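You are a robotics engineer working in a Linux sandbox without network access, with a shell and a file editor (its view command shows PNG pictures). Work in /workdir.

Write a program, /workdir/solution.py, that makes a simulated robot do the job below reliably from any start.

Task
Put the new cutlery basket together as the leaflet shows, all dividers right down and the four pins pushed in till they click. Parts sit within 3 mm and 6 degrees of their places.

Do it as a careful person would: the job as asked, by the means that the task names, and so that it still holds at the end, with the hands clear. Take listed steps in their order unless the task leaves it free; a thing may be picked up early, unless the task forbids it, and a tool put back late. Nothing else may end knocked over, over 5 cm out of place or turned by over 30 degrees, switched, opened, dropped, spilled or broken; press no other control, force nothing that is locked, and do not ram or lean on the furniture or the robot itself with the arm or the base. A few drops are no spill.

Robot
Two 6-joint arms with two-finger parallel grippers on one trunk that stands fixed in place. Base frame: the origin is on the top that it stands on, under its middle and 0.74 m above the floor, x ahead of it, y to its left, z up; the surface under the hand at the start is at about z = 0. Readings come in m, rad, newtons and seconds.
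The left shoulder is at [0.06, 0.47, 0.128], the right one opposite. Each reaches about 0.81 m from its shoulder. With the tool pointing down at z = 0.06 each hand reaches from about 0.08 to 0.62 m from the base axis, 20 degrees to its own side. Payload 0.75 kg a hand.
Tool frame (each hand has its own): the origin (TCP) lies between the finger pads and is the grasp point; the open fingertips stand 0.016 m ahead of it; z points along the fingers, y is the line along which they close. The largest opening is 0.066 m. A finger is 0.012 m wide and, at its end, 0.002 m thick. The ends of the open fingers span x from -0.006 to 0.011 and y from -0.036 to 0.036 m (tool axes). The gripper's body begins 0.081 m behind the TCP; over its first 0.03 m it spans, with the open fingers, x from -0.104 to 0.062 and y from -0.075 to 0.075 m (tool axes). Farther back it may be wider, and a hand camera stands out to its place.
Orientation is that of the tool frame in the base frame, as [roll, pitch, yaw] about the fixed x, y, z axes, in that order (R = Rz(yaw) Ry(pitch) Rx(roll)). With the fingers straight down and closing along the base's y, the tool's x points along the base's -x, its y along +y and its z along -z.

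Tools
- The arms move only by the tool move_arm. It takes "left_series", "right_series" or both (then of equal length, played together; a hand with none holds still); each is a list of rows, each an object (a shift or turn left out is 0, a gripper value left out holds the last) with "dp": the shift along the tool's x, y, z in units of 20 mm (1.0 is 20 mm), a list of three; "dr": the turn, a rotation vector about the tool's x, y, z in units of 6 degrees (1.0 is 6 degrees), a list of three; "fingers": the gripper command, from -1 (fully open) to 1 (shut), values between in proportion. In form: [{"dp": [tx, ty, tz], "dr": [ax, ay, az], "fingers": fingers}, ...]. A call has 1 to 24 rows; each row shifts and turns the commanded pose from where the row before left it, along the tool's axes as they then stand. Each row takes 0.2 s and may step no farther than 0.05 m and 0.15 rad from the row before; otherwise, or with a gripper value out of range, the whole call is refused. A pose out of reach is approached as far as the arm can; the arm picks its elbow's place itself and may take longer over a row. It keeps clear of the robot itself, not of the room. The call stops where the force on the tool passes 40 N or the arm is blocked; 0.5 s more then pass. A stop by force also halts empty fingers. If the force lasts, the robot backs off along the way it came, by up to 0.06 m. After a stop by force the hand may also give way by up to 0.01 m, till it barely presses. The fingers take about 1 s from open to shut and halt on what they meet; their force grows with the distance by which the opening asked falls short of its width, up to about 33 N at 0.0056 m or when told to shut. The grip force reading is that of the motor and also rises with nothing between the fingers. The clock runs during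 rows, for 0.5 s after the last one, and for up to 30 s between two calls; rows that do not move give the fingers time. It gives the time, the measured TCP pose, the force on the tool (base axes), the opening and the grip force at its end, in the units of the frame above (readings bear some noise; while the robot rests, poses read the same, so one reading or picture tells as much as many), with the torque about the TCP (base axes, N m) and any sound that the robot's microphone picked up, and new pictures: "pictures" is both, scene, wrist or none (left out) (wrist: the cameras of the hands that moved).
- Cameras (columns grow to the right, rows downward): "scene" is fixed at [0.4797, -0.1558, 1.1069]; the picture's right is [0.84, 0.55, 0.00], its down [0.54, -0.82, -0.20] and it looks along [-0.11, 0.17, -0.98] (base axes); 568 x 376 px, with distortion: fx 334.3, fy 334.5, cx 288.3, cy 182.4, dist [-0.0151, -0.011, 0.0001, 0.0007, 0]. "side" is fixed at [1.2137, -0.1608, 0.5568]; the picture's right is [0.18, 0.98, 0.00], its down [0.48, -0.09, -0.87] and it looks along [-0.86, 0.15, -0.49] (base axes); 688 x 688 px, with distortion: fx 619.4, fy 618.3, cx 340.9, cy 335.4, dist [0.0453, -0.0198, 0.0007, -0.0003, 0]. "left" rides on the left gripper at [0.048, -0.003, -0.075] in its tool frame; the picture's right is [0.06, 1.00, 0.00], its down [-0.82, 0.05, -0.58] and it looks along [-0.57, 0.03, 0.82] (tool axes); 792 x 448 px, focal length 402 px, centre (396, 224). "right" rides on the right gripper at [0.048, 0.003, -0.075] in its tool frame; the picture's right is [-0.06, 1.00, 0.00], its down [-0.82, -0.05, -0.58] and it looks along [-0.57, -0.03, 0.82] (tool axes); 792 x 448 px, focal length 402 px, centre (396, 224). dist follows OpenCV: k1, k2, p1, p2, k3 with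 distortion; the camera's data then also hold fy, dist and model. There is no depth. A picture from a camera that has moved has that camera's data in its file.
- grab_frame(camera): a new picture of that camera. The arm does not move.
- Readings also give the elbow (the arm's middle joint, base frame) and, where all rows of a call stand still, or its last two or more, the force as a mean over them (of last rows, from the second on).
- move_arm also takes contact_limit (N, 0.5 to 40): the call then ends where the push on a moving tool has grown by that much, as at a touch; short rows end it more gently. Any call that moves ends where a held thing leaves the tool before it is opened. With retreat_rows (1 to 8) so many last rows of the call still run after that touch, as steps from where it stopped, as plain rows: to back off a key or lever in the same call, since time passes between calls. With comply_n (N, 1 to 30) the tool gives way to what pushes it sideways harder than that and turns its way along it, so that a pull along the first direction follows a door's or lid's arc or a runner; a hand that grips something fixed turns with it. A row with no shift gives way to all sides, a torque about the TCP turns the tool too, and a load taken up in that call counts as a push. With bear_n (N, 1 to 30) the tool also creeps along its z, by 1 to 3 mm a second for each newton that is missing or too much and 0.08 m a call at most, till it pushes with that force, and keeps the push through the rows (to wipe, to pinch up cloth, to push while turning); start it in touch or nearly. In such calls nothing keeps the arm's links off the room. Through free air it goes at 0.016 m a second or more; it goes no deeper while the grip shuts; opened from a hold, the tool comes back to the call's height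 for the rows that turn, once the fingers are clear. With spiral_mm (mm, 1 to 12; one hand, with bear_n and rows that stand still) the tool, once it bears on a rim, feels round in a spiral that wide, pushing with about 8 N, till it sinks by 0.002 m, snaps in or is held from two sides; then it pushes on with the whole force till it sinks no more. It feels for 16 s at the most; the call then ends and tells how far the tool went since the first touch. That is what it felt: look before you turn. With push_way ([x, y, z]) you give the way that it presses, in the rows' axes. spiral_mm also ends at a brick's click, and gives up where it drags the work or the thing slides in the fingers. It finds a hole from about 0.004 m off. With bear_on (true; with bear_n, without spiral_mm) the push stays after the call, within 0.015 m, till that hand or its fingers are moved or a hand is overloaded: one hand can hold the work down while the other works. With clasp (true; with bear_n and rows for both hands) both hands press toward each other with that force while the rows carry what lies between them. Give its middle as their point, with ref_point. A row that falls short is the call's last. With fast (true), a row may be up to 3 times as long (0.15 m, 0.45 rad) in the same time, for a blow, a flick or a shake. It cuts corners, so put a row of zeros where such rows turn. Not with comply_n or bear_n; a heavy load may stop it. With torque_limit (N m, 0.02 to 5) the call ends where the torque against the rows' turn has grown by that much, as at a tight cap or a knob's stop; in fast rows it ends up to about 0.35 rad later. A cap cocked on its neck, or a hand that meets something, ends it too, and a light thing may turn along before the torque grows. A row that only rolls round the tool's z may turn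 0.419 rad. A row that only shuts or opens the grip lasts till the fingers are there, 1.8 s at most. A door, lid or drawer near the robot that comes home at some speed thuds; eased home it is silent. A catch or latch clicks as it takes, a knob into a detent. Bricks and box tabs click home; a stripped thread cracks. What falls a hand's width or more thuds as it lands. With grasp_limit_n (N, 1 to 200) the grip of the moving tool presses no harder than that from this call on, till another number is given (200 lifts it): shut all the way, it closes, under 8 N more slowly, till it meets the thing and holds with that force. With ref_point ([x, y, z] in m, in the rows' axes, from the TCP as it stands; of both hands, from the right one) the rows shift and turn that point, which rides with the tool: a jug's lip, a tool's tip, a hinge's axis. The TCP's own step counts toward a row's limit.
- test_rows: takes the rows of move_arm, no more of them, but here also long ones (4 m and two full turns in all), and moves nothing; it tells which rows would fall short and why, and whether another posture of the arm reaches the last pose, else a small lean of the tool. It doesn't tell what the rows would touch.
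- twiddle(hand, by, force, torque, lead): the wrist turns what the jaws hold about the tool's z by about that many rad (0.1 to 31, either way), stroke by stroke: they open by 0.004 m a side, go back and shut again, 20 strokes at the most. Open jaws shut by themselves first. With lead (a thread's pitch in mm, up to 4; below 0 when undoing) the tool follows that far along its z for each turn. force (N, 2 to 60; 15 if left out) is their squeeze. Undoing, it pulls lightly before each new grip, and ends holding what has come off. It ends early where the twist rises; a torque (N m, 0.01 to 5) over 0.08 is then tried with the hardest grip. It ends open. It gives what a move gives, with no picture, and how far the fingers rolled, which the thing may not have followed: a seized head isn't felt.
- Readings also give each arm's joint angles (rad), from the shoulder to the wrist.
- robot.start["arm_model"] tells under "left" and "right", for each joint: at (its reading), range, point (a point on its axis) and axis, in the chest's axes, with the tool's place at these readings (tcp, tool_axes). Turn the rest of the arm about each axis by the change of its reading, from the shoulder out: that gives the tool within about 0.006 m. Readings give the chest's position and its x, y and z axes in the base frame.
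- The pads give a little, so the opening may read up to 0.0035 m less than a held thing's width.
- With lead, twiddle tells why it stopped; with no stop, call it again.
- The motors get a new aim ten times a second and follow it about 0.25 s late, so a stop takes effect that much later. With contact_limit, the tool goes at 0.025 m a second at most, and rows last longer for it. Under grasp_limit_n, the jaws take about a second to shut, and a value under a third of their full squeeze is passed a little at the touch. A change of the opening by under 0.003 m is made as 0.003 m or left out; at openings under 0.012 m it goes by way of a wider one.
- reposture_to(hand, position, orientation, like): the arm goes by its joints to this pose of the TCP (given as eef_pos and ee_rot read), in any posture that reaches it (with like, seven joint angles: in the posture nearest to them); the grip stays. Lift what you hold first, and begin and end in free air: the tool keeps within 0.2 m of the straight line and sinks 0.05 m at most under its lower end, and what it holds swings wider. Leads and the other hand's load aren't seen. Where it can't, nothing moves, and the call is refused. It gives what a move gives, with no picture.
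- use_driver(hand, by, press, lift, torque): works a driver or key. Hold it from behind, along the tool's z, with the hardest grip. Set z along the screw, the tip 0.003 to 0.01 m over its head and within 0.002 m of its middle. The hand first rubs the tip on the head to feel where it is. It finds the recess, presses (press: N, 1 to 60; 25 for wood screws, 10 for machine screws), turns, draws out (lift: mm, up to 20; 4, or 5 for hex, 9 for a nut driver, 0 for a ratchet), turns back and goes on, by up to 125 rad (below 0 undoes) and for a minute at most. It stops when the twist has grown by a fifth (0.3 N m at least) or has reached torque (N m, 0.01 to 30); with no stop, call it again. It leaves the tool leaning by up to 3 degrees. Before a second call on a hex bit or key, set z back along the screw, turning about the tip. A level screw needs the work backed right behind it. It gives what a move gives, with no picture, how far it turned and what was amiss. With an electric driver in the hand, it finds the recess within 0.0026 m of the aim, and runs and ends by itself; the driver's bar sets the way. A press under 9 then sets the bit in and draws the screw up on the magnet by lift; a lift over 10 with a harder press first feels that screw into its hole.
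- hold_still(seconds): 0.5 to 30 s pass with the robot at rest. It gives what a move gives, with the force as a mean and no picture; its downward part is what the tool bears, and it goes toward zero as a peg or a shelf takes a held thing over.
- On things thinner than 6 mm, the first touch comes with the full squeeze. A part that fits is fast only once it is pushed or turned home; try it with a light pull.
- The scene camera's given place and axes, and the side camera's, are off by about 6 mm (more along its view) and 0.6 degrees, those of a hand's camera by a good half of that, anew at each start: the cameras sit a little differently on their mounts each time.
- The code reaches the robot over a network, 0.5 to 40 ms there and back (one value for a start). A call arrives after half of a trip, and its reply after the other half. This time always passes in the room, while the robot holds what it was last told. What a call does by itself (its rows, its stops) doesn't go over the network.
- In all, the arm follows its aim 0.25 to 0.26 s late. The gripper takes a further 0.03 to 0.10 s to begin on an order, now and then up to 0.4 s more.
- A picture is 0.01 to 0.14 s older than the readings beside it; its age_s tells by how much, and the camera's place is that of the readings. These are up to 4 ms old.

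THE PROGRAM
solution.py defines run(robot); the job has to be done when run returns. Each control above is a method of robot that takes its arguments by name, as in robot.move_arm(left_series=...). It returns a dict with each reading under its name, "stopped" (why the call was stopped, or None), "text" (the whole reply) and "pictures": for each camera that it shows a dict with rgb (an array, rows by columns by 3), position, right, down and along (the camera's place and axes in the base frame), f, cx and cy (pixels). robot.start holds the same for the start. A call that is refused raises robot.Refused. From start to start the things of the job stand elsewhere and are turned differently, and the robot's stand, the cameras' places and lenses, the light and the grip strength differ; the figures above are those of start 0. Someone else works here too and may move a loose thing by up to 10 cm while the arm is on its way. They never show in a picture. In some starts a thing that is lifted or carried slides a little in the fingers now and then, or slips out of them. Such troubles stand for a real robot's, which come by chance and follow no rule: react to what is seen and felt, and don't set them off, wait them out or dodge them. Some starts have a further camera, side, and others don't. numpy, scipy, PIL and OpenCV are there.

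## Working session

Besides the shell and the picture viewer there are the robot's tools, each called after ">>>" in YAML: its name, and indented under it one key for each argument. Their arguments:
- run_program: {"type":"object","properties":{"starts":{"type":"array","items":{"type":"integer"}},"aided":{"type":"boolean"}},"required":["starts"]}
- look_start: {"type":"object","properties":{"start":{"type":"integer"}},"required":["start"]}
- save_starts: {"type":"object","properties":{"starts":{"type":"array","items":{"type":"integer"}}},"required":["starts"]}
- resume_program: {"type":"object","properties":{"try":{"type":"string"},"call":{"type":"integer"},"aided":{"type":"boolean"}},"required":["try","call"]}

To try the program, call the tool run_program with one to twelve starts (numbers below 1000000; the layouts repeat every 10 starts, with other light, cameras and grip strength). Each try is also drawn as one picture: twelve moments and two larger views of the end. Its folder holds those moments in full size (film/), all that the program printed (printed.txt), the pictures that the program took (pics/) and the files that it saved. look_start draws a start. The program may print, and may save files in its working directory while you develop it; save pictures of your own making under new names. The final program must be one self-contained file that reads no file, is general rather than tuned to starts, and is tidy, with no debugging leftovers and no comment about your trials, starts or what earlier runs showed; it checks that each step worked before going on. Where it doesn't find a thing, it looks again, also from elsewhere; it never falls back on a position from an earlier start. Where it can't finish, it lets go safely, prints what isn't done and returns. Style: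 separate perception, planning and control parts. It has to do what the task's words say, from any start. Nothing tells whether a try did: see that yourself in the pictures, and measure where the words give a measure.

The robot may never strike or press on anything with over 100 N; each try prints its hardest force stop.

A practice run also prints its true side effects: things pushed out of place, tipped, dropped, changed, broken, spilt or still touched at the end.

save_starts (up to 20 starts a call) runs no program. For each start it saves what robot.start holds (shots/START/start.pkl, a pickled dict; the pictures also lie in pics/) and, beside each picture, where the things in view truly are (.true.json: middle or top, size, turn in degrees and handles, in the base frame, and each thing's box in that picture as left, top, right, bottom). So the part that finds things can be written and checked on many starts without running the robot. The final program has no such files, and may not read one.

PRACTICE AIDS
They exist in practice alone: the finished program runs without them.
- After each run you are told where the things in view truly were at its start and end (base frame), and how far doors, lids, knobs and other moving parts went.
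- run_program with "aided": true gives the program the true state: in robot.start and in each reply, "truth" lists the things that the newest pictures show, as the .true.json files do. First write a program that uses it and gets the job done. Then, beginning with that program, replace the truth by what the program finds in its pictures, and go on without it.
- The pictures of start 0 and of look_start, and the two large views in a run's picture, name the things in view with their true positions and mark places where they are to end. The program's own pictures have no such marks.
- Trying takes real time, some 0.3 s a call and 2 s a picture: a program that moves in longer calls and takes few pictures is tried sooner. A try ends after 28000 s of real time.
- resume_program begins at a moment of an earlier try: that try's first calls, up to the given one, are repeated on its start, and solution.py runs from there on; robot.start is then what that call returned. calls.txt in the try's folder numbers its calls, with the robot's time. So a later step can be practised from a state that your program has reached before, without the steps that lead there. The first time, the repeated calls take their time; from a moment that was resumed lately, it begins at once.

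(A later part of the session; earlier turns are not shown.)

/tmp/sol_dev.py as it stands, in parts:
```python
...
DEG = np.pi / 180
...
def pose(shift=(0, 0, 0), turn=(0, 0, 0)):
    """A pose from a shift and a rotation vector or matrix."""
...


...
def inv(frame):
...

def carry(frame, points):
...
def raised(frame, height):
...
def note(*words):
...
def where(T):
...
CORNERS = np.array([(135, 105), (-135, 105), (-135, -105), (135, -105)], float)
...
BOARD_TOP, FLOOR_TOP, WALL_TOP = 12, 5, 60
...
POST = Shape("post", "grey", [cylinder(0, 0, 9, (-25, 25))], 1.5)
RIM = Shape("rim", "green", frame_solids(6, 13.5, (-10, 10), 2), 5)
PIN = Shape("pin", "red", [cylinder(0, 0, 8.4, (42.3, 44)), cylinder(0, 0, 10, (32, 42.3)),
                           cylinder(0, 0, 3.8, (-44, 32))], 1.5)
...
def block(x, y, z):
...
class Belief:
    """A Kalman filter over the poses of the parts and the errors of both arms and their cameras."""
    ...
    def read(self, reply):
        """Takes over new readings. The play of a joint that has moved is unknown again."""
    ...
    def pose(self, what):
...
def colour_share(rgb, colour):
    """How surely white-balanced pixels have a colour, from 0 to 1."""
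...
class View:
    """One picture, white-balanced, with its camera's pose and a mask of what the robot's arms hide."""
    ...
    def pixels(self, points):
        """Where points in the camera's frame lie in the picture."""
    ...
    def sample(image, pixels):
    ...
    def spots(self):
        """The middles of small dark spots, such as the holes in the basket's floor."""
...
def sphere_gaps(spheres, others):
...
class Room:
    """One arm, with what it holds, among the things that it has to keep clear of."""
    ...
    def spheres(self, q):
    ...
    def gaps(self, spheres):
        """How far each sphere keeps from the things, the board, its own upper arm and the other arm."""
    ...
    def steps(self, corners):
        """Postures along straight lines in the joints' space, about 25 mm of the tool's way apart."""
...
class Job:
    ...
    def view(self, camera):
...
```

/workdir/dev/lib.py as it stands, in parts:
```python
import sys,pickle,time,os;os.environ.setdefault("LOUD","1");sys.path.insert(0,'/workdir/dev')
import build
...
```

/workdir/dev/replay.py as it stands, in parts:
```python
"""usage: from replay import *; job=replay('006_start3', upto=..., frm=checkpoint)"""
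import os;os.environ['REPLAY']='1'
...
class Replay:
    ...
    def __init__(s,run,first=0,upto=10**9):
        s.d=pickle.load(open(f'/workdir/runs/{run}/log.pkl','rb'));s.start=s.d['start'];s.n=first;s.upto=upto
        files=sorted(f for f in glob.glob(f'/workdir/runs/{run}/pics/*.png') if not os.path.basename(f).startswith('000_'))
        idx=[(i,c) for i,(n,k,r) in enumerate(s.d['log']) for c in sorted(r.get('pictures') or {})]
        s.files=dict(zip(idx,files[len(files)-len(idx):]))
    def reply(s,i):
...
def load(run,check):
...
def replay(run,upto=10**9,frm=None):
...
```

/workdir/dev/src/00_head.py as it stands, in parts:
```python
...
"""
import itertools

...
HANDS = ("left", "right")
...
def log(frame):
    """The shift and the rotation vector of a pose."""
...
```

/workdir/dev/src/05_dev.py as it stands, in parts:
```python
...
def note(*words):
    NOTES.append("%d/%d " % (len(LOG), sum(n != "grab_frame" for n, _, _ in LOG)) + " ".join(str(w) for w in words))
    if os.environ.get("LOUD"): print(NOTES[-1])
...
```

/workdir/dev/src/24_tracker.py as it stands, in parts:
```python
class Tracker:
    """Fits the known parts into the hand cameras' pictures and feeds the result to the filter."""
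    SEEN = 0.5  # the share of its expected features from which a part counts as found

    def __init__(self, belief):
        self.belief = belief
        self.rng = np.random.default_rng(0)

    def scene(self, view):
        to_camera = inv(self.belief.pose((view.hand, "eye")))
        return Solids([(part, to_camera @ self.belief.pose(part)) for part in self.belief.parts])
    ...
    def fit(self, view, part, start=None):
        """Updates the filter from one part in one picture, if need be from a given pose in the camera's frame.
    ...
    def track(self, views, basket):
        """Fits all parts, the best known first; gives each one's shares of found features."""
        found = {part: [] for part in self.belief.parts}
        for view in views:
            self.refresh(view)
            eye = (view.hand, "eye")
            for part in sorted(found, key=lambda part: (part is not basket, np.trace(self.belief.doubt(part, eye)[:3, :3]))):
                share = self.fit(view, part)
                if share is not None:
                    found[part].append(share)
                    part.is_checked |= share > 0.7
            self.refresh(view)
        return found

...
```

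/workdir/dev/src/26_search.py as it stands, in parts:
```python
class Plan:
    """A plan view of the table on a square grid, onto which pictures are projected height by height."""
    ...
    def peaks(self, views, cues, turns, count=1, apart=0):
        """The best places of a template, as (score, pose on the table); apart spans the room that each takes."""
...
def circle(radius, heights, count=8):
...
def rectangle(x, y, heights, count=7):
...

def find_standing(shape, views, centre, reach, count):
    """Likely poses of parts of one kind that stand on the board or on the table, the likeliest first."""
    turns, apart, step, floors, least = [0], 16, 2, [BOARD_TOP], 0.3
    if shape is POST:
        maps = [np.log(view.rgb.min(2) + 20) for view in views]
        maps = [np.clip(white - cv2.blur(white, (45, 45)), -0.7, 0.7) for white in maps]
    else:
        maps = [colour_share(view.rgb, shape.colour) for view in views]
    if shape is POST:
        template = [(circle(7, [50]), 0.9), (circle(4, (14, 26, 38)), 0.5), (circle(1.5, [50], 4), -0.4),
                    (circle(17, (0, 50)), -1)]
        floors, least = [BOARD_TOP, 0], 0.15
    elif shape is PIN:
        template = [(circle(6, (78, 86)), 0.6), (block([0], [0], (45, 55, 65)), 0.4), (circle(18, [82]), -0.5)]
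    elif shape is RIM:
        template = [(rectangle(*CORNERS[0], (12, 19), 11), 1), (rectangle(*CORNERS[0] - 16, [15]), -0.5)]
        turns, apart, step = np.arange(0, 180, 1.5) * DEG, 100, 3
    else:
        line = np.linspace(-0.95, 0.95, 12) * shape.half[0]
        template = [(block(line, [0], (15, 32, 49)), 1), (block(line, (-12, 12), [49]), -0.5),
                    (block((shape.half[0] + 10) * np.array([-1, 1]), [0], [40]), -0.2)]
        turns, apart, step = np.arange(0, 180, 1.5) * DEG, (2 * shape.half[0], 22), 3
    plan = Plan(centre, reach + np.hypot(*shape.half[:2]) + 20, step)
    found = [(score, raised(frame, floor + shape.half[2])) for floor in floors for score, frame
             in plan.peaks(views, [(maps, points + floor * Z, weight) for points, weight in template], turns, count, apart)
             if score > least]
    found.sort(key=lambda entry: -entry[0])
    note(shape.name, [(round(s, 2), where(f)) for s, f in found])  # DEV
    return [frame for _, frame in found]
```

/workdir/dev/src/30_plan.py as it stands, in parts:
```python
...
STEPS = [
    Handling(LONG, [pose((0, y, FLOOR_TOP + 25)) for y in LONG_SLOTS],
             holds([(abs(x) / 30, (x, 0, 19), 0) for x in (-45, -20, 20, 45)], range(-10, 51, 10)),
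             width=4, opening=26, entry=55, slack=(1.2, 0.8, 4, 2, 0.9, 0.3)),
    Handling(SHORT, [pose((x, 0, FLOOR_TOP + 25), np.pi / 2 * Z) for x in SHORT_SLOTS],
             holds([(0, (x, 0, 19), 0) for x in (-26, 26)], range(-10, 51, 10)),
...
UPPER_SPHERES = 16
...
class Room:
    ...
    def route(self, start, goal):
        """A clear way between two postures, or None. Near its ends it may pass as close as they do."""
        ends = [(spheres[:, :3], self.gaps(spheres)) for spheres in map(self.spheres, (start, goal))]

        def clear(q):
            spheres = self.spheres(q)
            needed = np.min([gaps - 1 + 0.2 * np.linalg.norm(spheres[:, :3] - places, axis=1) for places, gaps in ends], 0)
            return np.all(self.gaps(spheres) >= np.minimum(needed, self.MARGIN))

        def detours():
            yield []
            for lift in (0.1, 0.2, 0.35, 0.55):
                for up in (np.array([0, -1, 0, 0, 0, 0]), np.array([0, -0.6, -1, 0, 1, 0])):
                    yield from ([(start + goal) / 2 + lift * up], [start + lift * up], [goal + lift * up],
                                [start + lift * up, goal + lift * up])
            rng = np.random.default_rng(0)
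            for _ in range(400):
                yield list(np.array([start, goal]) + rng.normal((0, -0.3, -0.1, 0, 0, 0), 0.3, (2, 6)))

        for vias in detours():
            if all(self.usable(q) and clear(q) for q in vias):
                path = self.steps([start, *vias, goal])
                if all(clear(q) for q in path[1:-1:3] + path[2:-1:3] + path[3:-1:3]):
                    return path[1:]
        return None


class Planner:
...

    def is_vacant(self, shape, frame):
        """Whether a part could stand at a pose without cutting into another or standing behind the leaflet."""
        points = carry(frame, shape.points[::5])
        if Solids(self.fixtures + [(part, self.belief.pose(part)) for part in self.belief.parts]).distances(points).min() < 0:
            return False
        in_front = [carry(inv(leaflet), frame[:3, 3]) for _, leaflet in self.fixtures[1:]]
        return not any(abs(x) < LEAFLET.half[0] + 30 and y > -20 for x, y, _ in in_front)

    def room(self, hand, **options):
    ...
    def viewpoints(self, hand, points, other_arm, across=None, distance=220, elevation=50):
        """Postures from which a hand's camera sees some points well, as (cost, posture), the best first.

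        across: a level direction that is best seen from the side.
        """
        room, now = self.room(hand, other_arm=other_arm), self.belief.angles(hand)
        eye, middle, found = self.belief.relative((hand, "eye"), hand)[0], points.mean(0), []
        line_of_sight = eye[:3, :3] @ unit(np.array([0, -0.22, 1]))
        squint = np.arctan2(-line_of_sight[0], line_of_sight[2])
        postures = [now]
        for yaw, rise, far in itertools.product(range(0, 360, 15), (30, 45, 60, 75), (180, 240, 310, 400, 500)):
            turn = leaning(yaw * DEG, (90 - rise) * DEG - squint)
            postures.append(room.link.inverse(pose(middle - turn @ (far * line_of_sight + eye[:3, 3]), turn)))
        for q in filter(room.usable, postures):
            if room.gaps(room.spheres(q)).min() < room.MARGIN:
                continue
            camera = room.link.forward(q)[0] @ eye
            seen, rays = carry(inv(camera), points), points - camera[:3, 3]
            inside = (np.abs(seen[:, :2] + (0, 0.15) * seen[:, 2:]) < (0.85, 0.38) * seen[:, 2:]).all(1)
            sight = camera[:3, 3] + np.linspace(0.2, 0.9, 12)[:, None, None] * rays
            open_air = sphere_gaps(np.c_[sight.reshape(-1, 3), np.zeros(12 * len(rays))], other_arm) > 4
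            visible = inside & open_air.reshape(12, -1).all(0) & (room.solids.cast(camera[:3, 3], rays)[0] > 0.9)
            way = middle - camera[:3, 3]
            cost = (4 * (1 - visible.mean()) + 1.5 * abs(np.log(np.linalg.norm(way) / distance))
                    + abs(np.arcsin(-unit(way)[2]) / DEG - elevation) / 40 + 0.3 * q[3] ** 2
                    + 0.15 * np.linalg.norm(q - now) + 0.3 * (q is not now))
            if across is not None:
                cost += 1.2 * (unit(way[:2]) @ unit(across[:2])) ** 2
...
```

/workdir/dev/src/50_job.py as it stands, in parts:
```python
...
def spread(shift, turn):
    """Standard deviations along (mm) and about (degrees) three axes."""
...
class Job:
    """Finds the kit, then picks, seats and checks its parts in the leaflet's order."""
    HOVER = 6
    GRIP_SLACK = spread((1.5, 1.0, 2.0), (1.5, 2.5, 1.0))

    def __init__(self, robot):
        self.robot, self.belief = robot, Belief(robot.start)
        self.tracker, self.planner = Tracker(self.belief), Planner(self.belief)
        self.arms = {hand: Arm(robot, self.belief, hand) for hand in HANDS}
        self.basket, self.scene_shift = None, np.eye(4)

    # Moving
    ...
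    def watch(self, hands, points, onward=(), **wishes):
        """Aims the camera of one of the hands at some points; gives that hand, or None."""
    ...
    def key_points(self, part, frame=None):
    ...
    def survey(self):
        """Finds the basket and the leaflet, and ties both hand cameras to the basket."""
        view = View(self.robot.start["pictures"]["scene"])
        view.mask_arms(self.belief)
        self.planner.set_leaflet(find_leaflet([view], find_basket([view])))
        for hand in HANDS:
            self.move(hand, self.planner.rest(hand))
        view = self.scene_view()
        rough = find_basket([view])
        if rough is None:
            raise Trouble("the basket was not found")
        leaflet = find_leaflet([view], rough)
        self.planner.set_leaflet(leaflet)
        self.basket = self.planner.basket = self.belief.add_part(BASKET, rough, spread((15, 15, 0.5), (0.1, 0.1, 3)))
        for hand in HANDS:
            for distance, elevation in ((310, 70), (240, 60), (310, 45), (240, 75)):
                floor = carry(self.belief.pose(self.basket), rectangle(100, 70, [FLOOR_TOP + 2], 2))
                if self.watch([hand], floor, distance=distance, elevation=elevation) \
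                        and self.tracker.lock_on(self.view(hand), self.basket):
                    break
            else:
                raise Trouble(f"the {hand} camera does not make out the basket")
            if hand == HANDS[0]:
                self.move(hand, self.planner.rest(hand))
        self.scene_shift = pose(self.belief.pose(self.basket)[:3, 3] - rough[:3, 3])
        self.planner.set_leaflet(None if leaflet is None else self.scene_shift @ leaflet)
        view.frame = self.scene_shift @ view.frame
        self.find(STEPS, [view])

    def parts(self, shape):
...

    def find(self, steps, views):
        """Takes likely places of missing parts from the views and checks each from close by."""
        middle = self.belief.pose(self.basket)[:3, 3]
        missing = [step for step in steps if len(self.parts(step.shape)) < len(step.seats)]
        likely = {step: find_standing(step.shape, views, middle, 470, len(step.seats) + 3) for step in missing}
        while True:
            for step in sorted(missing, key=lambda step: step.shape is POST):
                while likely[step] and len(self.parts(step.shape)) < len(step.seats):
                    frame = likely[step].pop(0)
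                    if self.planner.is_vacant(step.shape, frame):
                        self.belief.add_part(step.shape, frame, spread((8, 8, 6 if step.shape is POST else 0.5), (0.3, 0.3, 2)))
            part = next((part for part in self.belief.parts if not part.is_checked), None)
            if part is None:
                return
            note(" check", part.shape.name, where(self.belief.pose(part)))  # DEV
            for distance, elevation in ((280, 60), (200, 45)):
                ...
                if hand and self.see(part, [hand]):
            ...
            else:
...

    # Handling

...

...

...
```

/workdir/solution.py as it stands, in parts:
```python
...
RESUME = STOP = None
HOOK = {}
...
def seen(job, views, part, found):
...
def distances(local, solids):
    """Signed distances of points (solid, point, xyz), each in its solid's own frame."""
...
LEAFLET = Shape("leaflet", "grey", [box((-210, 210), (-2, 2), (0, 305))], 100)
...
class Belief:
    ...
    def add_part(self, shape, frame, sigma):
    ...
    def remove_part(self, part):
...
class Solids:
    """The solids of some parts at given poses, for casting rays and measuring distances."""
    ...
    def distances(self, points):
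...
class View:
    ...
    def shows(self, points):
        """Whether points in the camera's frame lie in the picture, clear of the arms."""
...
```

View /tmp/m.png

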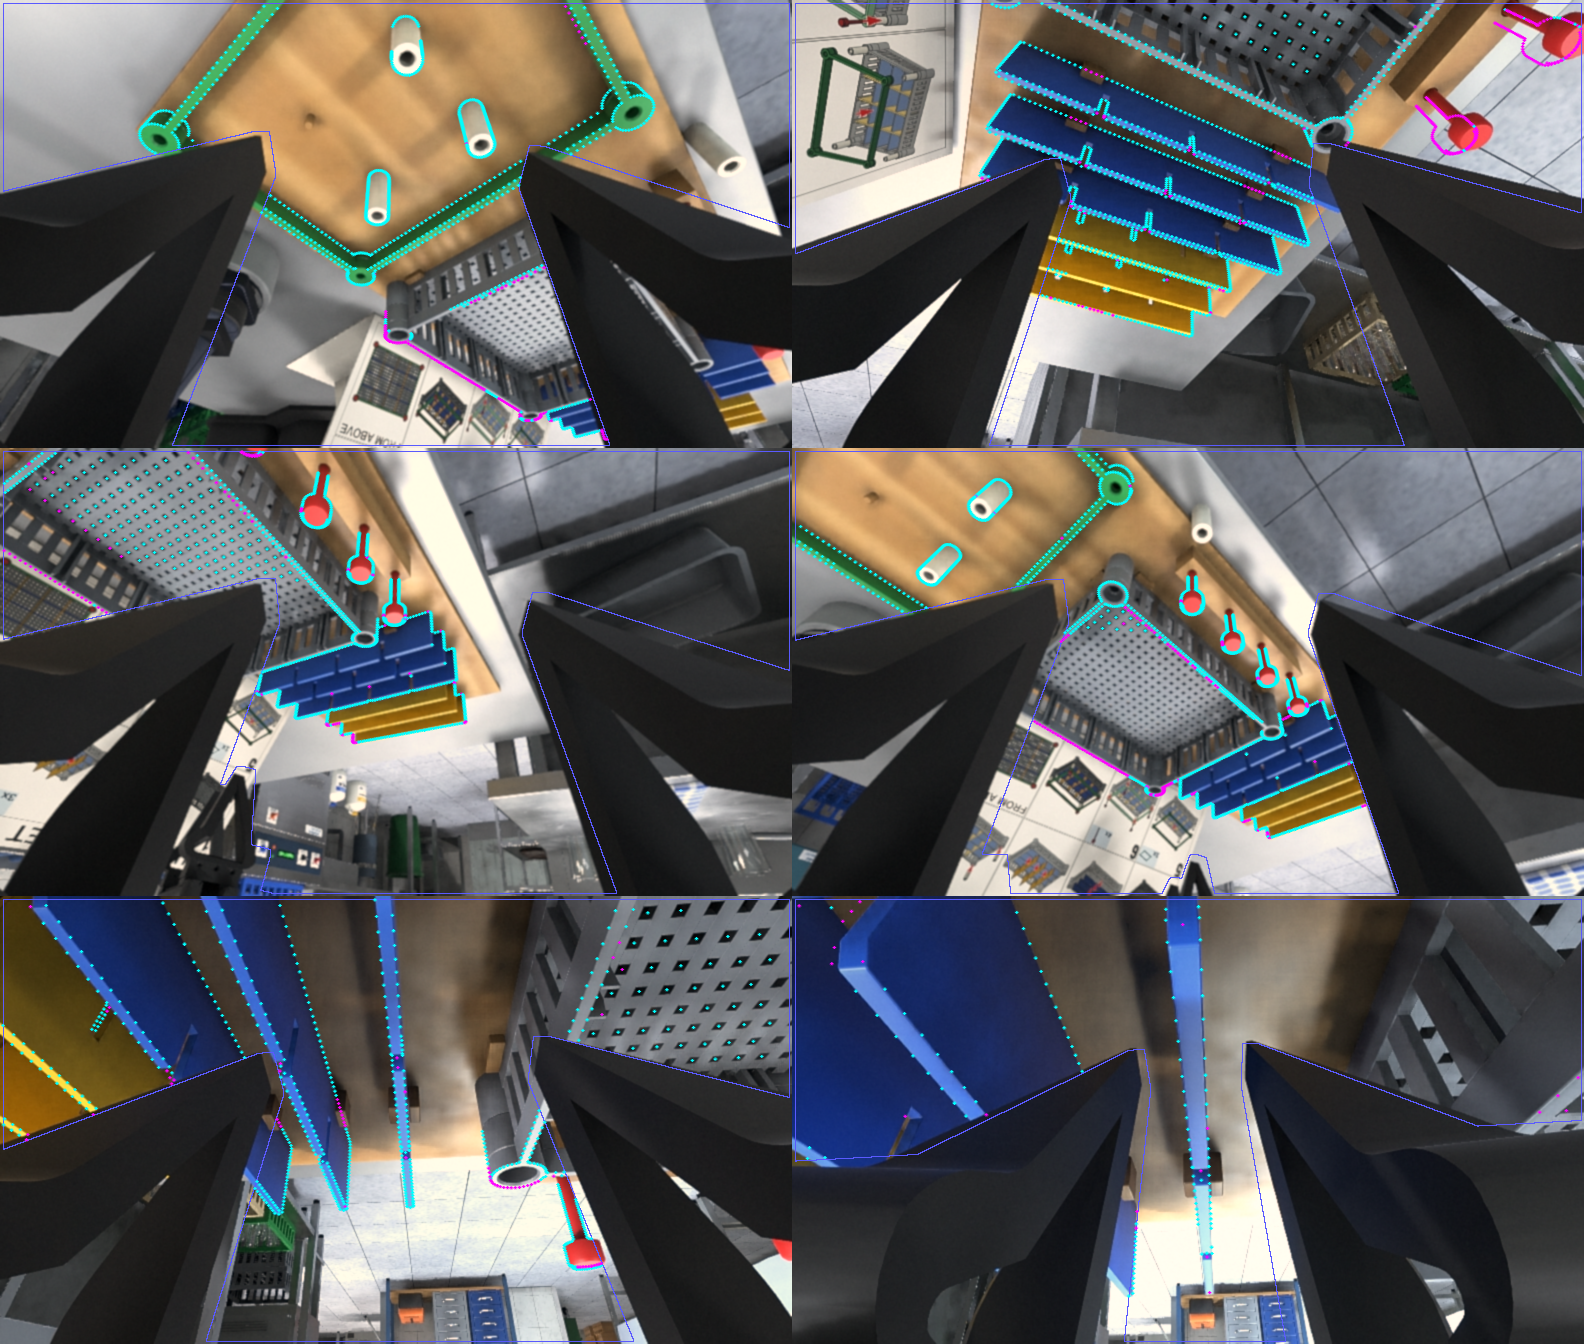

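```bash
cd /workdir/dev && cat > /tmp/a.py <<'EOF'
import sys;sys.path.insert(0,'/workdir/dev')
from replay import *
os.environ['LOUD']=''
old=Room.route
def route(self,start,goal):
    p=old(self,start,goal)
    if p is None:
        print(start,goal)
        for q in self.steps([start,goal]):
            g=self.gaps(self.spheres(q));print(np.argsort(g)[:4],np.sort(g)[:4],sphere_gaps(self.spheres(q),self.other_arm).min().round())
    return p
Room.route=route
job=replay('006_start3',frm=15)
EOF
python3 /tmp/a.py 2>&1 | head -30
```

```text
Traceback (most recent call last):
  File "/tmp/sol_dev.py", line 1613, in seat
    self.go(hand, tool(handling.entry + 25), tool(handling.short))
    ~~~~~~~^^^^^^^^^^^^^^^^^^^^^^^^^^^^^^^^^^^^^^^^^^^^^^^^^^^^^^^
  File "/tmp/sol_dev.py", line 1462, in go
    self.move(hand, postures[0])
    ~~~~~~~~~^^^^^^^^^^^^^^^^^^^
  File "/tmp/sol_dev.py", line 1450, in move
    raise Trouble(f"no clear way for the {hand} arm")
sol_dev.Trouble: no clear way for the right arm
[ 0.56  0.39  1.46  0.09  0.96 -0.27] [ 0.78  0.82  0.62  0.36  1.69 -1.53]
[104 103 102 101] [38.53 38.58 38.63 38.69] 378.0
[ 81  80 102 103] [24.25 29.57 29.58 30.09] 365.0
[ 81 102 103  82] [ 9.   14.   17.8  18.95] 352.0
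[ 81 102  82 103] [-3.14 -1.49  6.29 11.38] 340.0
[102  82  81 101] [-1.9  -0.36  0.67  1.93] 327.0
[108  91  79 100] [0.43 0.45 0.51 2.21] 315.0
[102  99  85  82] [4.61 5.32 6.48 7.48] 304.0
[ 91 102 148  82] [3.95 4.93 7.08 7.38] 293.0
[108  91 107  90] [-3.3  -3.08 -0.95  3.02] 282.0
[102  81  82 101] [ 5.04  6.54 10.22 13.16] 272.0
[ 81 102  91 108] [ 6.11  6.42 12.18 12.23] 262.0
[ 81 102 108 103] [ 7.88  8.38 11.41 12.01] 254.0
[ 80 103  81 102] [ 9.58  9.65 10.87 11.59] 246.0
[ 80 103  79 104] [10.98 11.35 11.88 12.19] 239.0
[ 79 104  16 103] [12.49 12.78 14.49 16.06] 233.0
[ 16 104  79 107] [13.76 18.96 19.75 21.99] 228.0
[16 12 11 89] [13.74 19.89 21.63 24.57] 224.0
[12 16 11 13] [14.08 14.39 16.49 19.91] 222.0
[12 11 13 16] [ 8.27 11.47 14.4  15.08] 220.0
```

```bash
cd /workdir/dev && cat > /tmp/a.py <<'EOF'
import sys;sys.path.insert(0,'/workdir/dev')
from replay import *
os.environ['LOUD']=''
old=Room.route
def route(self,start,goal):
    p=old(self,start,goal)
    if p is None:
        up=np.array([0,-.2,0,0,0,0])
        ends = [(spheres[:, :3], self.gaps(spheres)) for spheres in map(self.spheres, (start, goal))]
        for q in self.steps([start,start+up,goal+up,goal]):
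            spheres=self.spheres(q);g=self.gaps(spheres)
            needed = np.min([gaps - 1 + 0.2 * np.linalg.norm(spheres[:, :3] - places, axis=1) for places, gaps in ends], 0)
            v=g-np.minimum(needed,18);k=v.argmin();print(k,v[k].round(1),g[k].round(1),where(pose(spheres[k,:3])),end='; ')
    return p
Room.route=route
job=replay('006_start3',frm=15)
EOF
python3 /tmp/a.py 2>/dev/null | head -30
```

```text
104 20.5 38.5 (-201,-140,67|-135); 81 25.1 43.1 (-197,-102,88|-135); 89 32.2 50.2 (-197,89,98|-135); 89 41.2 59.2 (-198,88,113|-135); 89 51.9 69.9 (-198,88,127|-135); 89 63.6 81.6 (-198,88,141|-135); 94 75.8 93.8 (-201,97,154|-135); 19 78.4 96.4 (-145,276,403|-135); 18 77.1 95.1 (-136,306,403|-135); 18 75.6 93.6 (-134,299,402|-135); 18 74.3 92.3 (-133,292,400|-135); 17 72.3 90.3 (-125,322,397|-135); 16 68.0 86.0 (-118,353,392|-135); 16 62.2 80.2 (-117,346,389|-135); 16 56.5 74.5 (-116,340,385|-135); 16 50.9 68.9 (-115,334,381|-135); 16 45.4 63.4 (-113,327,376|-135); 16 40.0 58.0 (-112,321,372|-135); 16 34.8 52.8 (-110,315,368|-135); 16 29.8 47.8 (-108,310,363|-135); 16 24.9 42.9 (-106,304,358|-135); 16 20.3 38.3 (-103,298,353|-135); 16 16.0 34.0 (-101,293,348|-135); 16 12.0 30.0 (-98,288,343|-135); 16 8.4 26.4 (-96,283,338|-135); 16 3.9 21.9 (-96,276,331|-135); 16 0.3 18.3 (-96,269,323|-135); 16 -2.2 15.8 (-96,263,315|-135); 16 -3.5 14.5 (-96,257,307|-135); 16 -1.6 14.5 (-96,251,298|-135); 11 1.0 11.5 (-95,345,278|-135); 
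```

```bash
cd /workdir/dev && python3 - <<'EOF'
p='src/26_search.py';s=open(p).read()
a=s.index("def find_standing")
s=s[:a]+'''def find_posts(view):
    """Likely poses of upright posts in a near view: a dark bore in a bright, even ring. The likeliest first."""
    eye, rays = view.frame[:3, 3], view.rays(view.spots()) @ view.frame[:3, :3].T
    rays = rays[rays[:, 2] < -0.35]
    tops = eye + rays * (BOARD_TOP / 2 + 2 * POST.half[2] - eye[2]) / rays[:, 2:]
    if not len(tops):
        return []
    bore, ring, beyond = (view.sample(view.rgb.min(2), view.pixels(carry(inv(view.frame), tops[:, None] + circle(r, [0], 12))))
                          for r in (2.5, 6.8, 12))
    scores = (2 * ring.min(1) - bore.mean(1) - np.median(beyond, axis=1)) / (ring.max(1) + 20)
    scores[(ring.min(1) < 0.7 * ring.max(1)) | (np.linalg.norm(tops - eye, axis=1) > 450)] = 0
    note("posts", [(round(float(scores[k]), 2), where(pose(tops[k]))) for k in np.argsort(-scores)[:8] if scores[k] > 0.1])  # DEV
    return [pose(tops[k] - POST.half[2] * Z) for k in np.argsort(-scores)[:8] if scores[k] > 0.25]


def find_standing(shape, view, centre, reach, count):
    """Likely poses of parts of one kind that stand on the board, the likeliest first."""
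    turns, apart, step = np.arange(0, 180, 1.5) * DEG, (2 * shape.half[0], 22), 3
    if shape is POST:
        return find_posts(view) if view.hand else []
    if shape is PIN:
        template = [(circle(6, (78, 86)), 0.6), (block([0], [0], (45, 55, 65)), 0.4), (circle(18, [82]), -0.5)]
        turns, apart, step = [0], 16, 2
    elif shape is RIM:
        template, apart = [(rectangle(*CORNERS[0], (12, 19), 11), 1), (rectangle(*CORNERS[0] - 16, [15]), -0.5)], 100
    else:
        line = np.linspace(-0.95, 0.95, 12) * shape.half[0]
        template = [(block(line, [0], (15, 32, 49)), 1), (block(line, (-12, 12), [49]), -0.5),
                    (block((shape.half[0] + 10) * np.array([-1, 1]), [0], [40]), -0.2)]
    maps = [colour_share(view.rgb, shape.colour)]
    cues = [(maps, points + BOARD_TOP * Z, weight) for points, weight in template]
    found = Plan(centre, reach + np.hypot(*shape.half[:2]) + 20, step).peaks([view], cues, turns, count, apart)
    note(shape.name, [(round(s, 2), where(f)) for s, f in found if s > 0.2])  # DEV
    return [raised(frame, BOARD_TOP + shape.half[2]) for score, frame in found if score > 0.2]
'''
open(p,'w').write(s)
EOF
cat > /tmp/a.py <<'EOF'
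import sys;sys.path.insert(0,'/workdir/dev')
from replay import *
R=Replay('006_start3');b=Belief(R.start)
os.environ['LOUD']='1'
for i,(n,k,r) in enumerate(R.d['log']):
    if n=='grab_frame' and k['camera']!='scene':
        find_posts(View(R.reply(i)['pictures'][k['camera']],k['camera']))
print([k for k in r], R.d['log'][4][2].keys())
for v in pickle.load(open('/tmp/V.pkl','rb'))[:24:2]: find_posts(v)
EOF
python3 /tmp/a.py 2>&1 | cut -c1-250
```

```text
0/0 posts [(0.82, '(137,-202,56|-135)'), (0.33, '(27,33,56|-135)'), (0.33, '(99,38,56|-135)'), (0.33, '(103,-14,56|-135)'), (0.32, '(62,-17,56|-135)'), (0.32, '(81,5,56|-135)'), (0.32, '(73,-27,56|-135)'), (0.31, '(19,1,56|-135)')]
0/0 posts [(0.37, '(87,23,56|-135)'), (0.36, '(85,65,56|-135)'), (0.34, '(10,62,56|-135)'), (0.34, '(-22,60,56|-135)'), (0.32, '(-20,39,56|-135)'), (0.31, '(-11,61,56|-135)'), (0.31, '(87,12,56|-135)'), (0.31, '(-9,9,56|-135)')]
0/0 posts [(0.2, '(-89,-16,56|-135)')]
0/0 posts [(1.26, '(340,-83,56|-135)'), (1.19, '(266,-89,56|-135)'), (1.1, '(259,5,56|-135)'), (0.52, '(151,-214,56|-135)'), (0.51, '(397,79,56|-135)'), (0.51, '(230,-174,56|-135)'), (0.21, '(213,62,56|-135)')]
0/0 posts [(0.17, '(-90,-16,56|-135)'), (0.1, '(-78,-36,56|-135)')]
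0/0 posts [(0.34, '(87,-64,56|-135)'), (0.31, '(-22,3,56|-135)'), (0.29, '(66,-65,56|-135)'), (0.28, '(83,-9,56|-135)'), (0.28, '(24,-58,56|-135)'), (0.27, '(44,-56,56|-135)'), (0.26, '(-8,-50,56|-135)'), (0.26, '(82,13,56|-135)')]
0/0 posts [(1.14, '(126,-205,56|-135)'), (1.09, '(256,-65,56|-135)'), (0.45, '(198,-171,56|-135)'), (0.32, '(55,-97,56|-135)'), (0.23, '(97,-93,56|-135)'), (0.21, '(66,-96,56|-135)'), (0.21, '(75,-84,56|-135)'), (0.2, '(86,-83,56|-135)')]
0/0 posts [(0.44, '(-75,5,56|-135)'), (0.28, '(-84,-42,56|-135)'), (0.13, '(-104,-4,56|-135)'), (0.13, '(-54,-24,56|-135)'), (0.12, '(-74,-24,56|-135)'), (0.12, '(-74,-14,56|-135)'), (0.11, '(-104,-13,56|-135)'), (0.11, '(-74,-33,56|-135)')]
0/0 posts []
['stopped', 'text', 't', 'left_eef_pos', 'left_ee_rot', 'left_force', 'left_moment', 'left_finger_gap', 'left_grip_force', 'left_joint angles', 'left_elbow', 'right_eef_pos', 'right_ee_rot', 'right_force', 'right_moment', 'right_finger_gap', 'right_g
0/0 posts [(0.41, '(62,-15,56|-135)'), (0.4, '(72,-15,56|-135)'), (0.36, '(82,15,56|-135)'), (0.33, '(52,-15,56|-135)'), (0.32, '(32,-5,56|-135)'), (0.32, '(124,6,56|-135)'), (0.31, '(-8,15,56|-135)'), (0.28, '(72,55,56|-135)')]
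0/0 posts [(0.69, '(40,30,56|-135)'), (0.62, '(3,49,56|-135)'), (0.6, '(22,40,56|-135)'), (0.54, '(-15,58,56|-135)'), (0.34, '(85,30,56|-135)'), (0.2, '(85,40,56|-135)'), (0.19, '(95,-15,56|-135)'), (0.18, '(58,21,56|-135)')]
0/0 posts [(0.5, '(-24,-12,56|-135)'), (0.15, '(39,-11,56|-135)'), (0.15, '(-24,-29,56|-135)'), (0.13, '(3,-20,56|-135)'), (0.11, '(84,6,56|-135)'), (0.11, '(84,-11,56|-135)')]
0/0 posts [(0.59, '(26,-31,56|-135)'), (0.56, '(53,23,56|-135)'), (0.51, '(-10,-13,56|-135)'), (0.49, '(8,-22,56|-135)'), (0.43, '(106,-75,56|-135)'), (0.4, '(44,32,56|-135)'), (0.18, '(-19,-48,56|-135)'), (0.15, '(88,-66,56|-135)')]
0/0 posts [(1.13, '(345,-75,56|-135)'), (0.92, '(266,23,56|-135)'), (0.86, '(266,-75,56|-135)'), (0.63, '(180,-163,56|-135)'), (0.42, '(58,3,56|-135)'), (0.39, '(40,-44,56|-135)'), (0.38, '(180,69,56|-135)'), (0.37, '(49,-16,56|-135)')]
0/0 posts []
0/0 posts [(0.61, '(56,-15,56|-135)'), (0.56, '(37,-6,56|-135)'), (0.53, '(200,-158,56|-135)'), (0.44, '(17,4,56|-135)'), (0.29, '(75,-25,56|-135)'), (0.28, '(-40,33,56|-135)'), (0.24, '(-2,13,56|-135)'), (0.17, '(85,-34,56|-135)')]
0/0 posts [(0.96, '(257,-79,56|-135)'), (0.2, '(89,-4,56|-135)'), (0.19, '(88,-13,56|-135)'), (0.19, '(79,-68,56|-135)'), (0.13, '(98,41,56|-135)')]
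0/0 posts []
0/0 posts [(1.33, '(259,-77,56|-135)'), (1.27, '(337,-77,56|-135)'), (1.21, '(260,20,56|-135)'), (1.09, '(337,20,56|-135)'), (0.27, '(102,8,56|-135)'), (0.26, '(391,82,56|-135)'), (0.24, '(206,83,56|-135)'), (0.15, '(112,-11,56|-135)')]
0/0 posts []
0/0 posts [(1.21, '(261,19,56|-135)'), (0.35, '(14,-26,56|-135)'), (0.34, '(-16,-16,56|-135)'), (0.27, '(105,-66,56|-135)'), (0.25, '(75,-46,56|-135)'), (0.24, '(95,55,56|-135)'), (0.24, '(4,5,56|-135)'), (0.23, '(44,-36,56|-135)')]
```

```bash
cd /workdir/dev && python3 - <<'EOF'
p='src/26_search.py';s=open(p).read()
s=s.replace("for k in np.argsort(-scores)[:8] if scores[k] > 0.25]","for k in np.argsort(-scores)[:12] if scores[k] > 0.45]").replace("[:8] if scores[k] > 0.1])","[:6] if scores[k] > 0.45])")
open(p,'w').write(s)
p='src/30_plan.py';s=open(p).read()
s=s.replace('''        def clear(q):
            spheres = self.spheres(q)
            needed = np.min([gaps - 1 + 0.2 * np.linalg.norm(spheres[:, :3] - places, axis=1) for places, gaps in ends], 0)
            return np.all(self.gaps(spheres) >= np.minimum(needed, self.MARGIN))
''','''        def clear(q):
            spheres = self.spheres(q)
            needed = np.min([gaps - 1 + margin / 90 * np.linalg.norm(spheres[:, :3] - places, axis=1)
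                             for places, gaps in ends], axis=0)
            wanted = np.where(np.arange(len(spheres)) <= UPPER_SPHERES, margin / 3, margin)
            return np.all(self.gaps(spheres) >= np.minimum(needed, wanted))
''')
s=s.replace('''        for vias in detours():
            if all(''','''        for margin, vias in itertools.product((self.MARGIN, self.MARGIN / 2), detours()):
            if all(''').replace("for _ in range(400):","for _ in range(250):")
s=s.replace('''            inside = (np.abs(seen[:, :2] + (0, 0.15) * seen[:, 2:]) < (0.85, 0.38) * seen[:, 2:]).all(1)
''','''            aside, below = np.abs(seen[:, 0]) / np.maximum(seen[:, 2], 1), seen[:, 1] / np.maximum(seen[:, 2], 1)
            inside = (aside < 0.9) & (below > -0.53) & (below < np.where(aside < 0.25, 0.4, -0.17))
''').replace("np.array([0, -0.22, 1])","np.array([0, -0.3, 1])")
s=s.replace('''    def is_vacant(self, shape, frame):
        """Whether a part could stand at a pose without cutting into another or standing behind the leaflet."""
        points = carry(frame, shape.points[::5])
        if Solids(self.fixtures + [(part, self.belief.pose(part)) for part in self.belief.parts]).distances(points).min() < 0:
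            return False
        in_front = [carry(inv(leaflet), frame[:3, 3]) for _, leaflet in self.fixtures[1:]]
        return not any(abs(x) < LEAFLET.half[0] + 30 and y > -20 for x, y, _ in in_front)
''','''    def in_open(self, points):
        """Which points lie neither in the basket nor behind the leaflet."""
        is_open = (np.abs(carry(inv(self.belief.pose(self.basket)), points)[:, :2]) > CORNERS[0]).any(1)
        for _, leaflet in self.fixtures[1:]:
            x, y, _ = carry(inv(leaflet), points).T
            is_open &= (np.abs(x) > LEAFLET.half[0] + 30) | (y < -20)
        return is_open

    def is_vacant(self, shape, frame):
        """Whether a loose part could be at a pose without cutting into anything."""
        solids = Solids(self.fixtures + [(part, self.belief.pose(part)) for part in self.belief.parts])
        return self.in_open(frame[None, :3, 3])[0] and solids.distances(carry(frame, shape.points[::5])).min() > 0
''')
open(p,'w').write(s)
p='src/50_job.py';s=open(p).read()
a=s.index("    def find(self");b=s.index("    # Handling")
s=s[:a]+'''    def missing(self):
        return [step.shape for step in STEPS if len(self.parts(step.shape)) < len(step.seats)]

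    def add_found(self, view):
        """Adds the missing parts that a view shows. Those from the distant scene camera remain to be checked."""
        for shape in self.missing():
            for frame in find_standing(shape, view, self.belief.pose(self.basket)[:3, 3], self.RANGE, 6):
                if shape in self.missing() and self.planner.is_vacant(shape, frame):
                    part = self.belief.add_part(shape, frame, spread((8, 8, 6 if shape is POST else 0.5), (0.3, 0.3, 2)))
                    part.is_checked = bool(view.hand) and (self.tracker.fit(view, part) or 0) > Tracker.SURE
                    note(" add", shape.name, where(self.belief.pose(part)), part.is_checked)  # DEV
                    if view.hand and not part.is_checked:
                        self.belief.remove_part(part)

    def find(self, scene, near):
        """Looks for the missing parts: where the scene camera suggests them, then ever farther from a point."""
        self.add_found(scene)
        line = np.arange(-self.RANGE, self.RANGE + 1, 40)
        unseen = carry(self.belief.pose(self.basket), block(line, line[np.abs(line) < 280], [40]))
        unseen = unseen[self.planner.in_open(unseen)]
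        doubts = collections.Counter()
        for _ in range(25):
            part = next((part for part in self.belief.parts if not part.is_checked), None)
            if part is not None:
                points = self.key_points(part)
            elif self.missing() and len(unseen):
                unseen = unseen[np.argsort(np.linalg.norm(unseen - near, axis=1))]
                close = np.linalg.norm(unseen - unseen[0], axis=1) < 70
                points, unseen = unseen[close], unseen[~close]
            else:
                break
            hand = self.watch(HANDS, points, distance=200 if doubts[part] else 280, elevation=45 if doubts[part] else 65)
            if hand:
                view = self.view(hand)
                found = self.tracker.track([view], self.basket)
                seen(self, [view], part or self.basket, found)  # DEV
                self.add_found(view)
                local = carry(inv(view.frame), unseen)
                unseen = unseen[~view.shows(local) | (local[:, 2] > 350)]
            if part is not None and not part.is_checked:
                doubts[part] += 1
                if doubts[part] == 2:
                    self.belief.remove_part(part)

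'''+s[b:]
s=s.replace("self.find(STEPS, [view])","self.find(view, rough[:3, 3])").replace("    HOVER = 6\n","    HOVER, RANGE = 6, 480\n")
open(p,'w').write(s)
p='src/24_tracker.py';s=open(p).read()
s=s.replace("    SEEN = 0.5  # the share of its expected features from which a part counts as found","    SEEN, SURE = 0.5, 0.7  # the share of its expected features that shows a known part, and a new one").replace("share > 0.7","share > self.SURE")
open(p,'w').write(s)
p='src/00_head.py';s=open(p).read()
s=s.replace("import itertools","import collections\nimport itertools");open(p,'w').write(s)
EOF
cat > /tmp/x.py <<'EOF'
STOP = lambda job, h: sum(p.parent is job.basket for p in job.belief.parts) >= 2
EOF
cd .. && python3 dev/build.py /tmp/x.py && python3 -c "import runpy;runpy.run_path('solution.py')"
```

```text
(no output)
```

>>> run_program:
  starts: [3]

```text
start 3: the program ran to its end; ended at 159 s after 106 calls; force stops 0; side effects: none; picture: runs/007_start3/film.png
truly, at the start (base frame, m): long divider middle [0.506, -0.159, 0.037], turned -135.0 degrees; long divider middle [0.535, -0.189, 0.037], turned -135.0 degrees; long divider middle [0.565, -0.218, 0.037], turned -135.0 degrees; short divider middle [0.595, -0.248, 0.037], turned -135.0 degrees; short divider middle [0.624, -0.278, 0.037], turned -135.0 degrees; short divider middle [0.654, -0.308, 0.037], turned -135.0 degrees; basket rim middle [0.161, 0.186, 0.022], turned -135.0 degrees; corner post middle [0.221, 0.193, 0.037], turned 135.0 degrees; corner post middle [0.154, 0.126, 0.037], turned 135.0 degrees; corner post middle [0.167, 0.246, 0.037], turned 135.0 degrees; corner post middle [0.409, 0.179, 0.025], turned -119.0 degrees; locking pin middle [0.53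, 0.007, 0.056], turned 135.0 degrees; locking pin middle [0.488, 0.049, 0.056], turned 135.0 degrees; locking pin middle [0.445, 0.092, 0.056], turned 135.0 degrees; locking pin middle [0.403, 0.134, 0.056], turned 135.0 degrees; basket bottom middle [0.35, -0.046, 0.042], turned 135.0 degrees
truly, at the end (base frame, m): long divider middle [0.388, -0.009, 0.042], turned -45.0 degrees; long divider middle [0.349, -0.046, 0.042], turned -45.0 degrees; long divider middle [0.565, -0.218, 0.037], turned -135.0 degrees; short divider middle [0.595, -0.248, 0.037], turned -135.0 degrees; short divider middle [0.624, -0.278, 0.037], turned -135.0 degrees; short divider middle [0.654, -0.308, 0.037], turned -135.0 degrees; basket rim middle [0.161, 0.186, 0.022], turned -135.0 degrees; corner post middle [0.221, 0.193, 0.037], turned 135.0 degrees; corner post middle [0.154, 0.126, 0.037], turned 135.0 degrees; corner post middle [0.167, 0.246, 0.037], turned 135.0 degrees; corner post middle [0.409, 0.179, 0.025], turned -119.0 degrees; locking pin middle [0.53, 0.007, 0.056], turned 135.0 degrees; locking pin middle [0.488, 0.05, 0.056], turned 135.0 degrees; locking pin middle [0.445, 0.092, 0.056], turned 135.0 degrees; locking pin middle [0.403, 0.134, 0.056], turned 135.0 degrees; basket bottom middle [0.35, -0.046, 0.042], turned 135.0 degrees
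106/74 Traceback (most recent call last):
  File "solution.py", line 132, in dev_run
    job.work()
    ~~~~~~~~^^
  File "solution.py", line 1753, in work
    self.build(handling)
    ~~~~~~~~~~^^^^^^^^^^
  File "solution.py", line 1736, in build
    checkpoint(self, handling)  # DEV
    ~~~~~~~~~~^^^^^^^^^^^^^^^^
  File "solution.py", line 123, in checkpoint
    if STOP and STOP(job, handling): raise Stop()
                                     ^^^^^^^^^^^^
<run_path>.Stop
 
106 calls 32 pictures 183 s
```

```bash
cd /workdir && sed -n '16,200p' runs/007_start3/notes.txt | cut -c1-200 | head -100
```

```text
12/9  add long divider (-242,-22,37|-90) False
12/9  add long divider (-282,-32,37|-90) False
12/9 short divider [(0.5, '(-320,-15,0|-90)'), (0.43, '(-362,-45,0|-90)'), (0.37, '(-405,-37,0|-90)'), (0.21, '(255,101,0|0)')]
12/9  add short divider (-320,-15,37|-90) False
12/9  add short divider (-362,-45,37|-90) False
12/9  add short divider (-405,-37,37|-90) False
12/9 rim [(0.89, '(282,-27,0|-88)'), (0.36, '(282,-141,0|-90)'), (0.36, '(282,84,0|-90)'), (0.31, '(490,-22,0|-90)'), (0.3, '(75,-27,0|-87)'), (0.29, '(287,-294,0|-90)')]
12/9  add rim (282,-27,22|-88) False
12/9 pin [(1.0, '(-102,-160,0|-135)'), (0.99, '(20,-160,0|-135)'), (0.99, '(-42,-160,0|-135)'), (0.99, '(81,-162,0|-135)'), (0.51, '(-90,-171,0|-135)'), (0.51, '(-29,-170,0|-135)')]
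12/9  add pin (-102,-160,56|-135) False
12/9  add pin (20,-160,56|-135) False
12/9  add pin (-42,-160,56|-135) False
12/9  add pin (81,-162,56|-135) False
12/9   watch right 0.8
12/9   move right 16 (-108,-9,242|-18)
14/10    see r lo [0.92] ba9 lo9 lo9 sh8 sh8 sh5 pi4
14/10 posts []
14/10   watch right 1.1
14/10   move right 13 (-303,60,320|-17)
16/11    see r sh [0.89] lo9 lo9 lo9 sh9 sh8
16/11 posts []
16/11   watch left 1.8
16/11   move left 24 (351,-92,227|17)
19/13    see l ri [0.9] ba4 pi9
19/13 posts [(1.24, '(327,-77,56|-135)'), (1.03, '(250,-77,56|-135)'), (0.98, '(250,20,56|-135)'), (0.57, '(117,-200,56|-135)'), (0.51, '(205,-163,56|-135)')]
19/13  add post (328,-78,35|-135) True
19/13  add post (249,-77,31|-135) True
19/13  add post (249,21,30|-135) True
19/13  add post (117,-200,31|-135) False
19/13   watch left 1.6
19/13   move left 17 (81,-261,293|39)
21/14    see l pi [0.91] ba8 lo7 lo7 lo8 sh6 sh7 pi8 pi8
21/14 posts []
21/14   watch right 0.8
21/14   move right 21 (-3,229,258|-12)
23/15    see r ba [0.78] lo8 lo9 lo8 sh8 sh6 ri8 pi9 pi9 pi9 pi9 po1
23/15 posts [(0.66, '(171,120,56|-135)')]
23/15  add post (171,120,31|-135) False
23/15   watch left 0.6
23/15   move left 6 (122,-200,257|17)
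25/16    see l ba [0.87] lo6 lo8 lo8 sh8 ri8 pi8 pi9 pi8 po9
25/16 posts []
25/16   watch left 1.0
25/16   move left 6 (57,-206,225|39)
27/17    see l ba [0.9] lo7 lo8 lo8 sh7 pi9 pi9 pi9
27/17 posts [(0.47, '(64,-44,56|-135)')]
27/17   watch right 0.7
27/17   move right 13 (108,289,259|-7)
29/18    see r ba [0.89] ri9 po9 po9 po9
29/18 posts [(0.67, '(176,123,56|-135)')]
29/18   watch left 0.7
29/18   move left 8 (183,-283,256|17)
31/19    see l ba [0.8] lo7 lo8 lo8 sh7 ri8 pi9 pi9 pi9 pi9 po9 po9
31/19 posts [(1.21, '(114,-205,56|-135)'), (1.02, '(253,-75,56|-135)'), (0.6, '(190,-180,56|-135)')]
31/19  add post (109,-201,23|-135) True
31/19 CHECKPOINT 19 65s
31/19 long divider right (-197,-29,37|-90) -> [  0.  -51.5] tilt 20
31/19   move right 28 (-196,9,108|-21)
35/22    see r lo [0.83] ba8 lo8 lo8 sh7 pi8
37/24    settle 0 [-0.2  0.1  0.7  0.2 -0.  -0. ]
38/24    see r lo [0.83] lo7
45/31    settle 7 [ 0.4  0.1 -0.3  0.4  0.1  0.1]
46/32   gripped 2.9 [ 1.   0.1  2.2 -0.6 -0.4 -0.1]
47/33   move right 24 (-27,-52,138|-0)
49/35   watch left 2.2
49/35   move left 13 (43,-226,233|45)
52/36    see lr lo [0.84, 0.86] ba99 lo8 lo8 sh8 ri9 pi8 pi9 pi88 pi7 po9 po3
52/36    off [-0.7 -1.  81.4 -0.5 -0.  -0. ] [0.1 0.2 0.2 0.3 0.1 0.2] hold [ 0.4  0.1  0.7 -0.3  0.3 -0. ]
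56/40    settle 3 [-0.1  0.3  0.1  0.1  0.  -0.4]
58/40    see lr lo [0.76, 0.5] ba89 lo8 lo8 sh8 ri9 pi8 pi9 pi88 pi6 po9 po3
58/40    off [ 0.1 -0.4 60.  -0.7  0.1  0.2] [0.1 0.2 0.1 0.2 0.1 0.1] hold [ 0.4 -0.   0.4 -0.1  0.2 -0.1]
59/41    entered -5.6
61/41    see lr lo [0.86] ba89 lo8 lo7 sh8 ri9 pi9 pi9 pi8 po9 po1
61/41    off [-0.2  0.8 49.1  1.3  0.3  0.4] [0.1 0.3 0.2 0.3 0.2 0.2] hold [ 0.7 -0.1  0.3  0.9  0.3 -0.2]
62/42    lowered 37.1 [15.5, 15.5, 0.6]
63/43    lowered 26.7 [15.3, 15.3, 0.8]
64/44    lowered 17.2 [1.2, 1.6, 3.5]
65/45    lowered 7.6 [0.8, 2.3, 3.9]
66/46    lowered 0.1 [7.6, 4.6, 8.1]
71/49    see lr lo [0.86, 0.9] ba88 lo8 lo8 sh8 ri88 pi9 pi99 po9 po8 po99
71/49   seated [-0.4 -0.8  0.  -0.  -0.   0. ]
71/49 CHECKPOINT 49 133s
71/49 long divider right (-238,-29,37|-90) -> [0. 0.] tilt 10
71/49   move right 20 (-238,1,110|-11)
74/51    see r lo [0.96] ba9 lo9 sh8 sh7
76/53    settle 0 [-0.2  0.1  0.6  0.   0.  -0.1]
77/53    see r lo [0.91] lo8 sh6
82/58    settle 5 [ 0.1  0.4 -0.6 -0.1 -0.  -0.2]
83/59   gripped 2.9 [ 0.2 -0.6  1.5  0.2  0.2  0.1]
84/60   move right 20 (-26,-1,139|-0)
85/61   watch left 1.9
87/61    see lr lo [0.84] ba89 lo89 lo8 sh9 ri9 pi8 pi9 pi8 po9 po1
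87/61    off [ 1.6  1.2 80.  -0.2 -0.4  0.3] [0.1 0.4 0.2 0.7 0.1 0.2] hold [ 0.2 -0.   0.2 -0.3  0.3  0. ]
91/65    settle 3 [ 0.1 -0.6  0.4 -0.1 -0.2 -0.2]
93/65    see lr lo [0.87] ba89 lo89 lo8 sh9 ri9 pi8 pi9 pi8 po9 po2
93/65    off [-0.1 -0.  59.6 -0.8  0.1 -0.1] [0.1 0.3 0.2 0.5 0.1 0.2] hold [ 0.3 -0.1  0.4 -0.6  0.2  0. ]
94/66    entered -6.1
96/66    see lr lo [0.81] ba79 lo88 lo8 sh9 ri8 pi8 pi8 po9
96/66    off [ 0.   0.1 49.9 -1.8 -0.1 -0.4] [0.2 0.4 0.2 0.7 0.1 0.2] hold [ 0.2 -0.   1.3 -2.7  0.5  0.1]
97/67    lowered 37.1 [-9.4, -12.2, -1.4]
```

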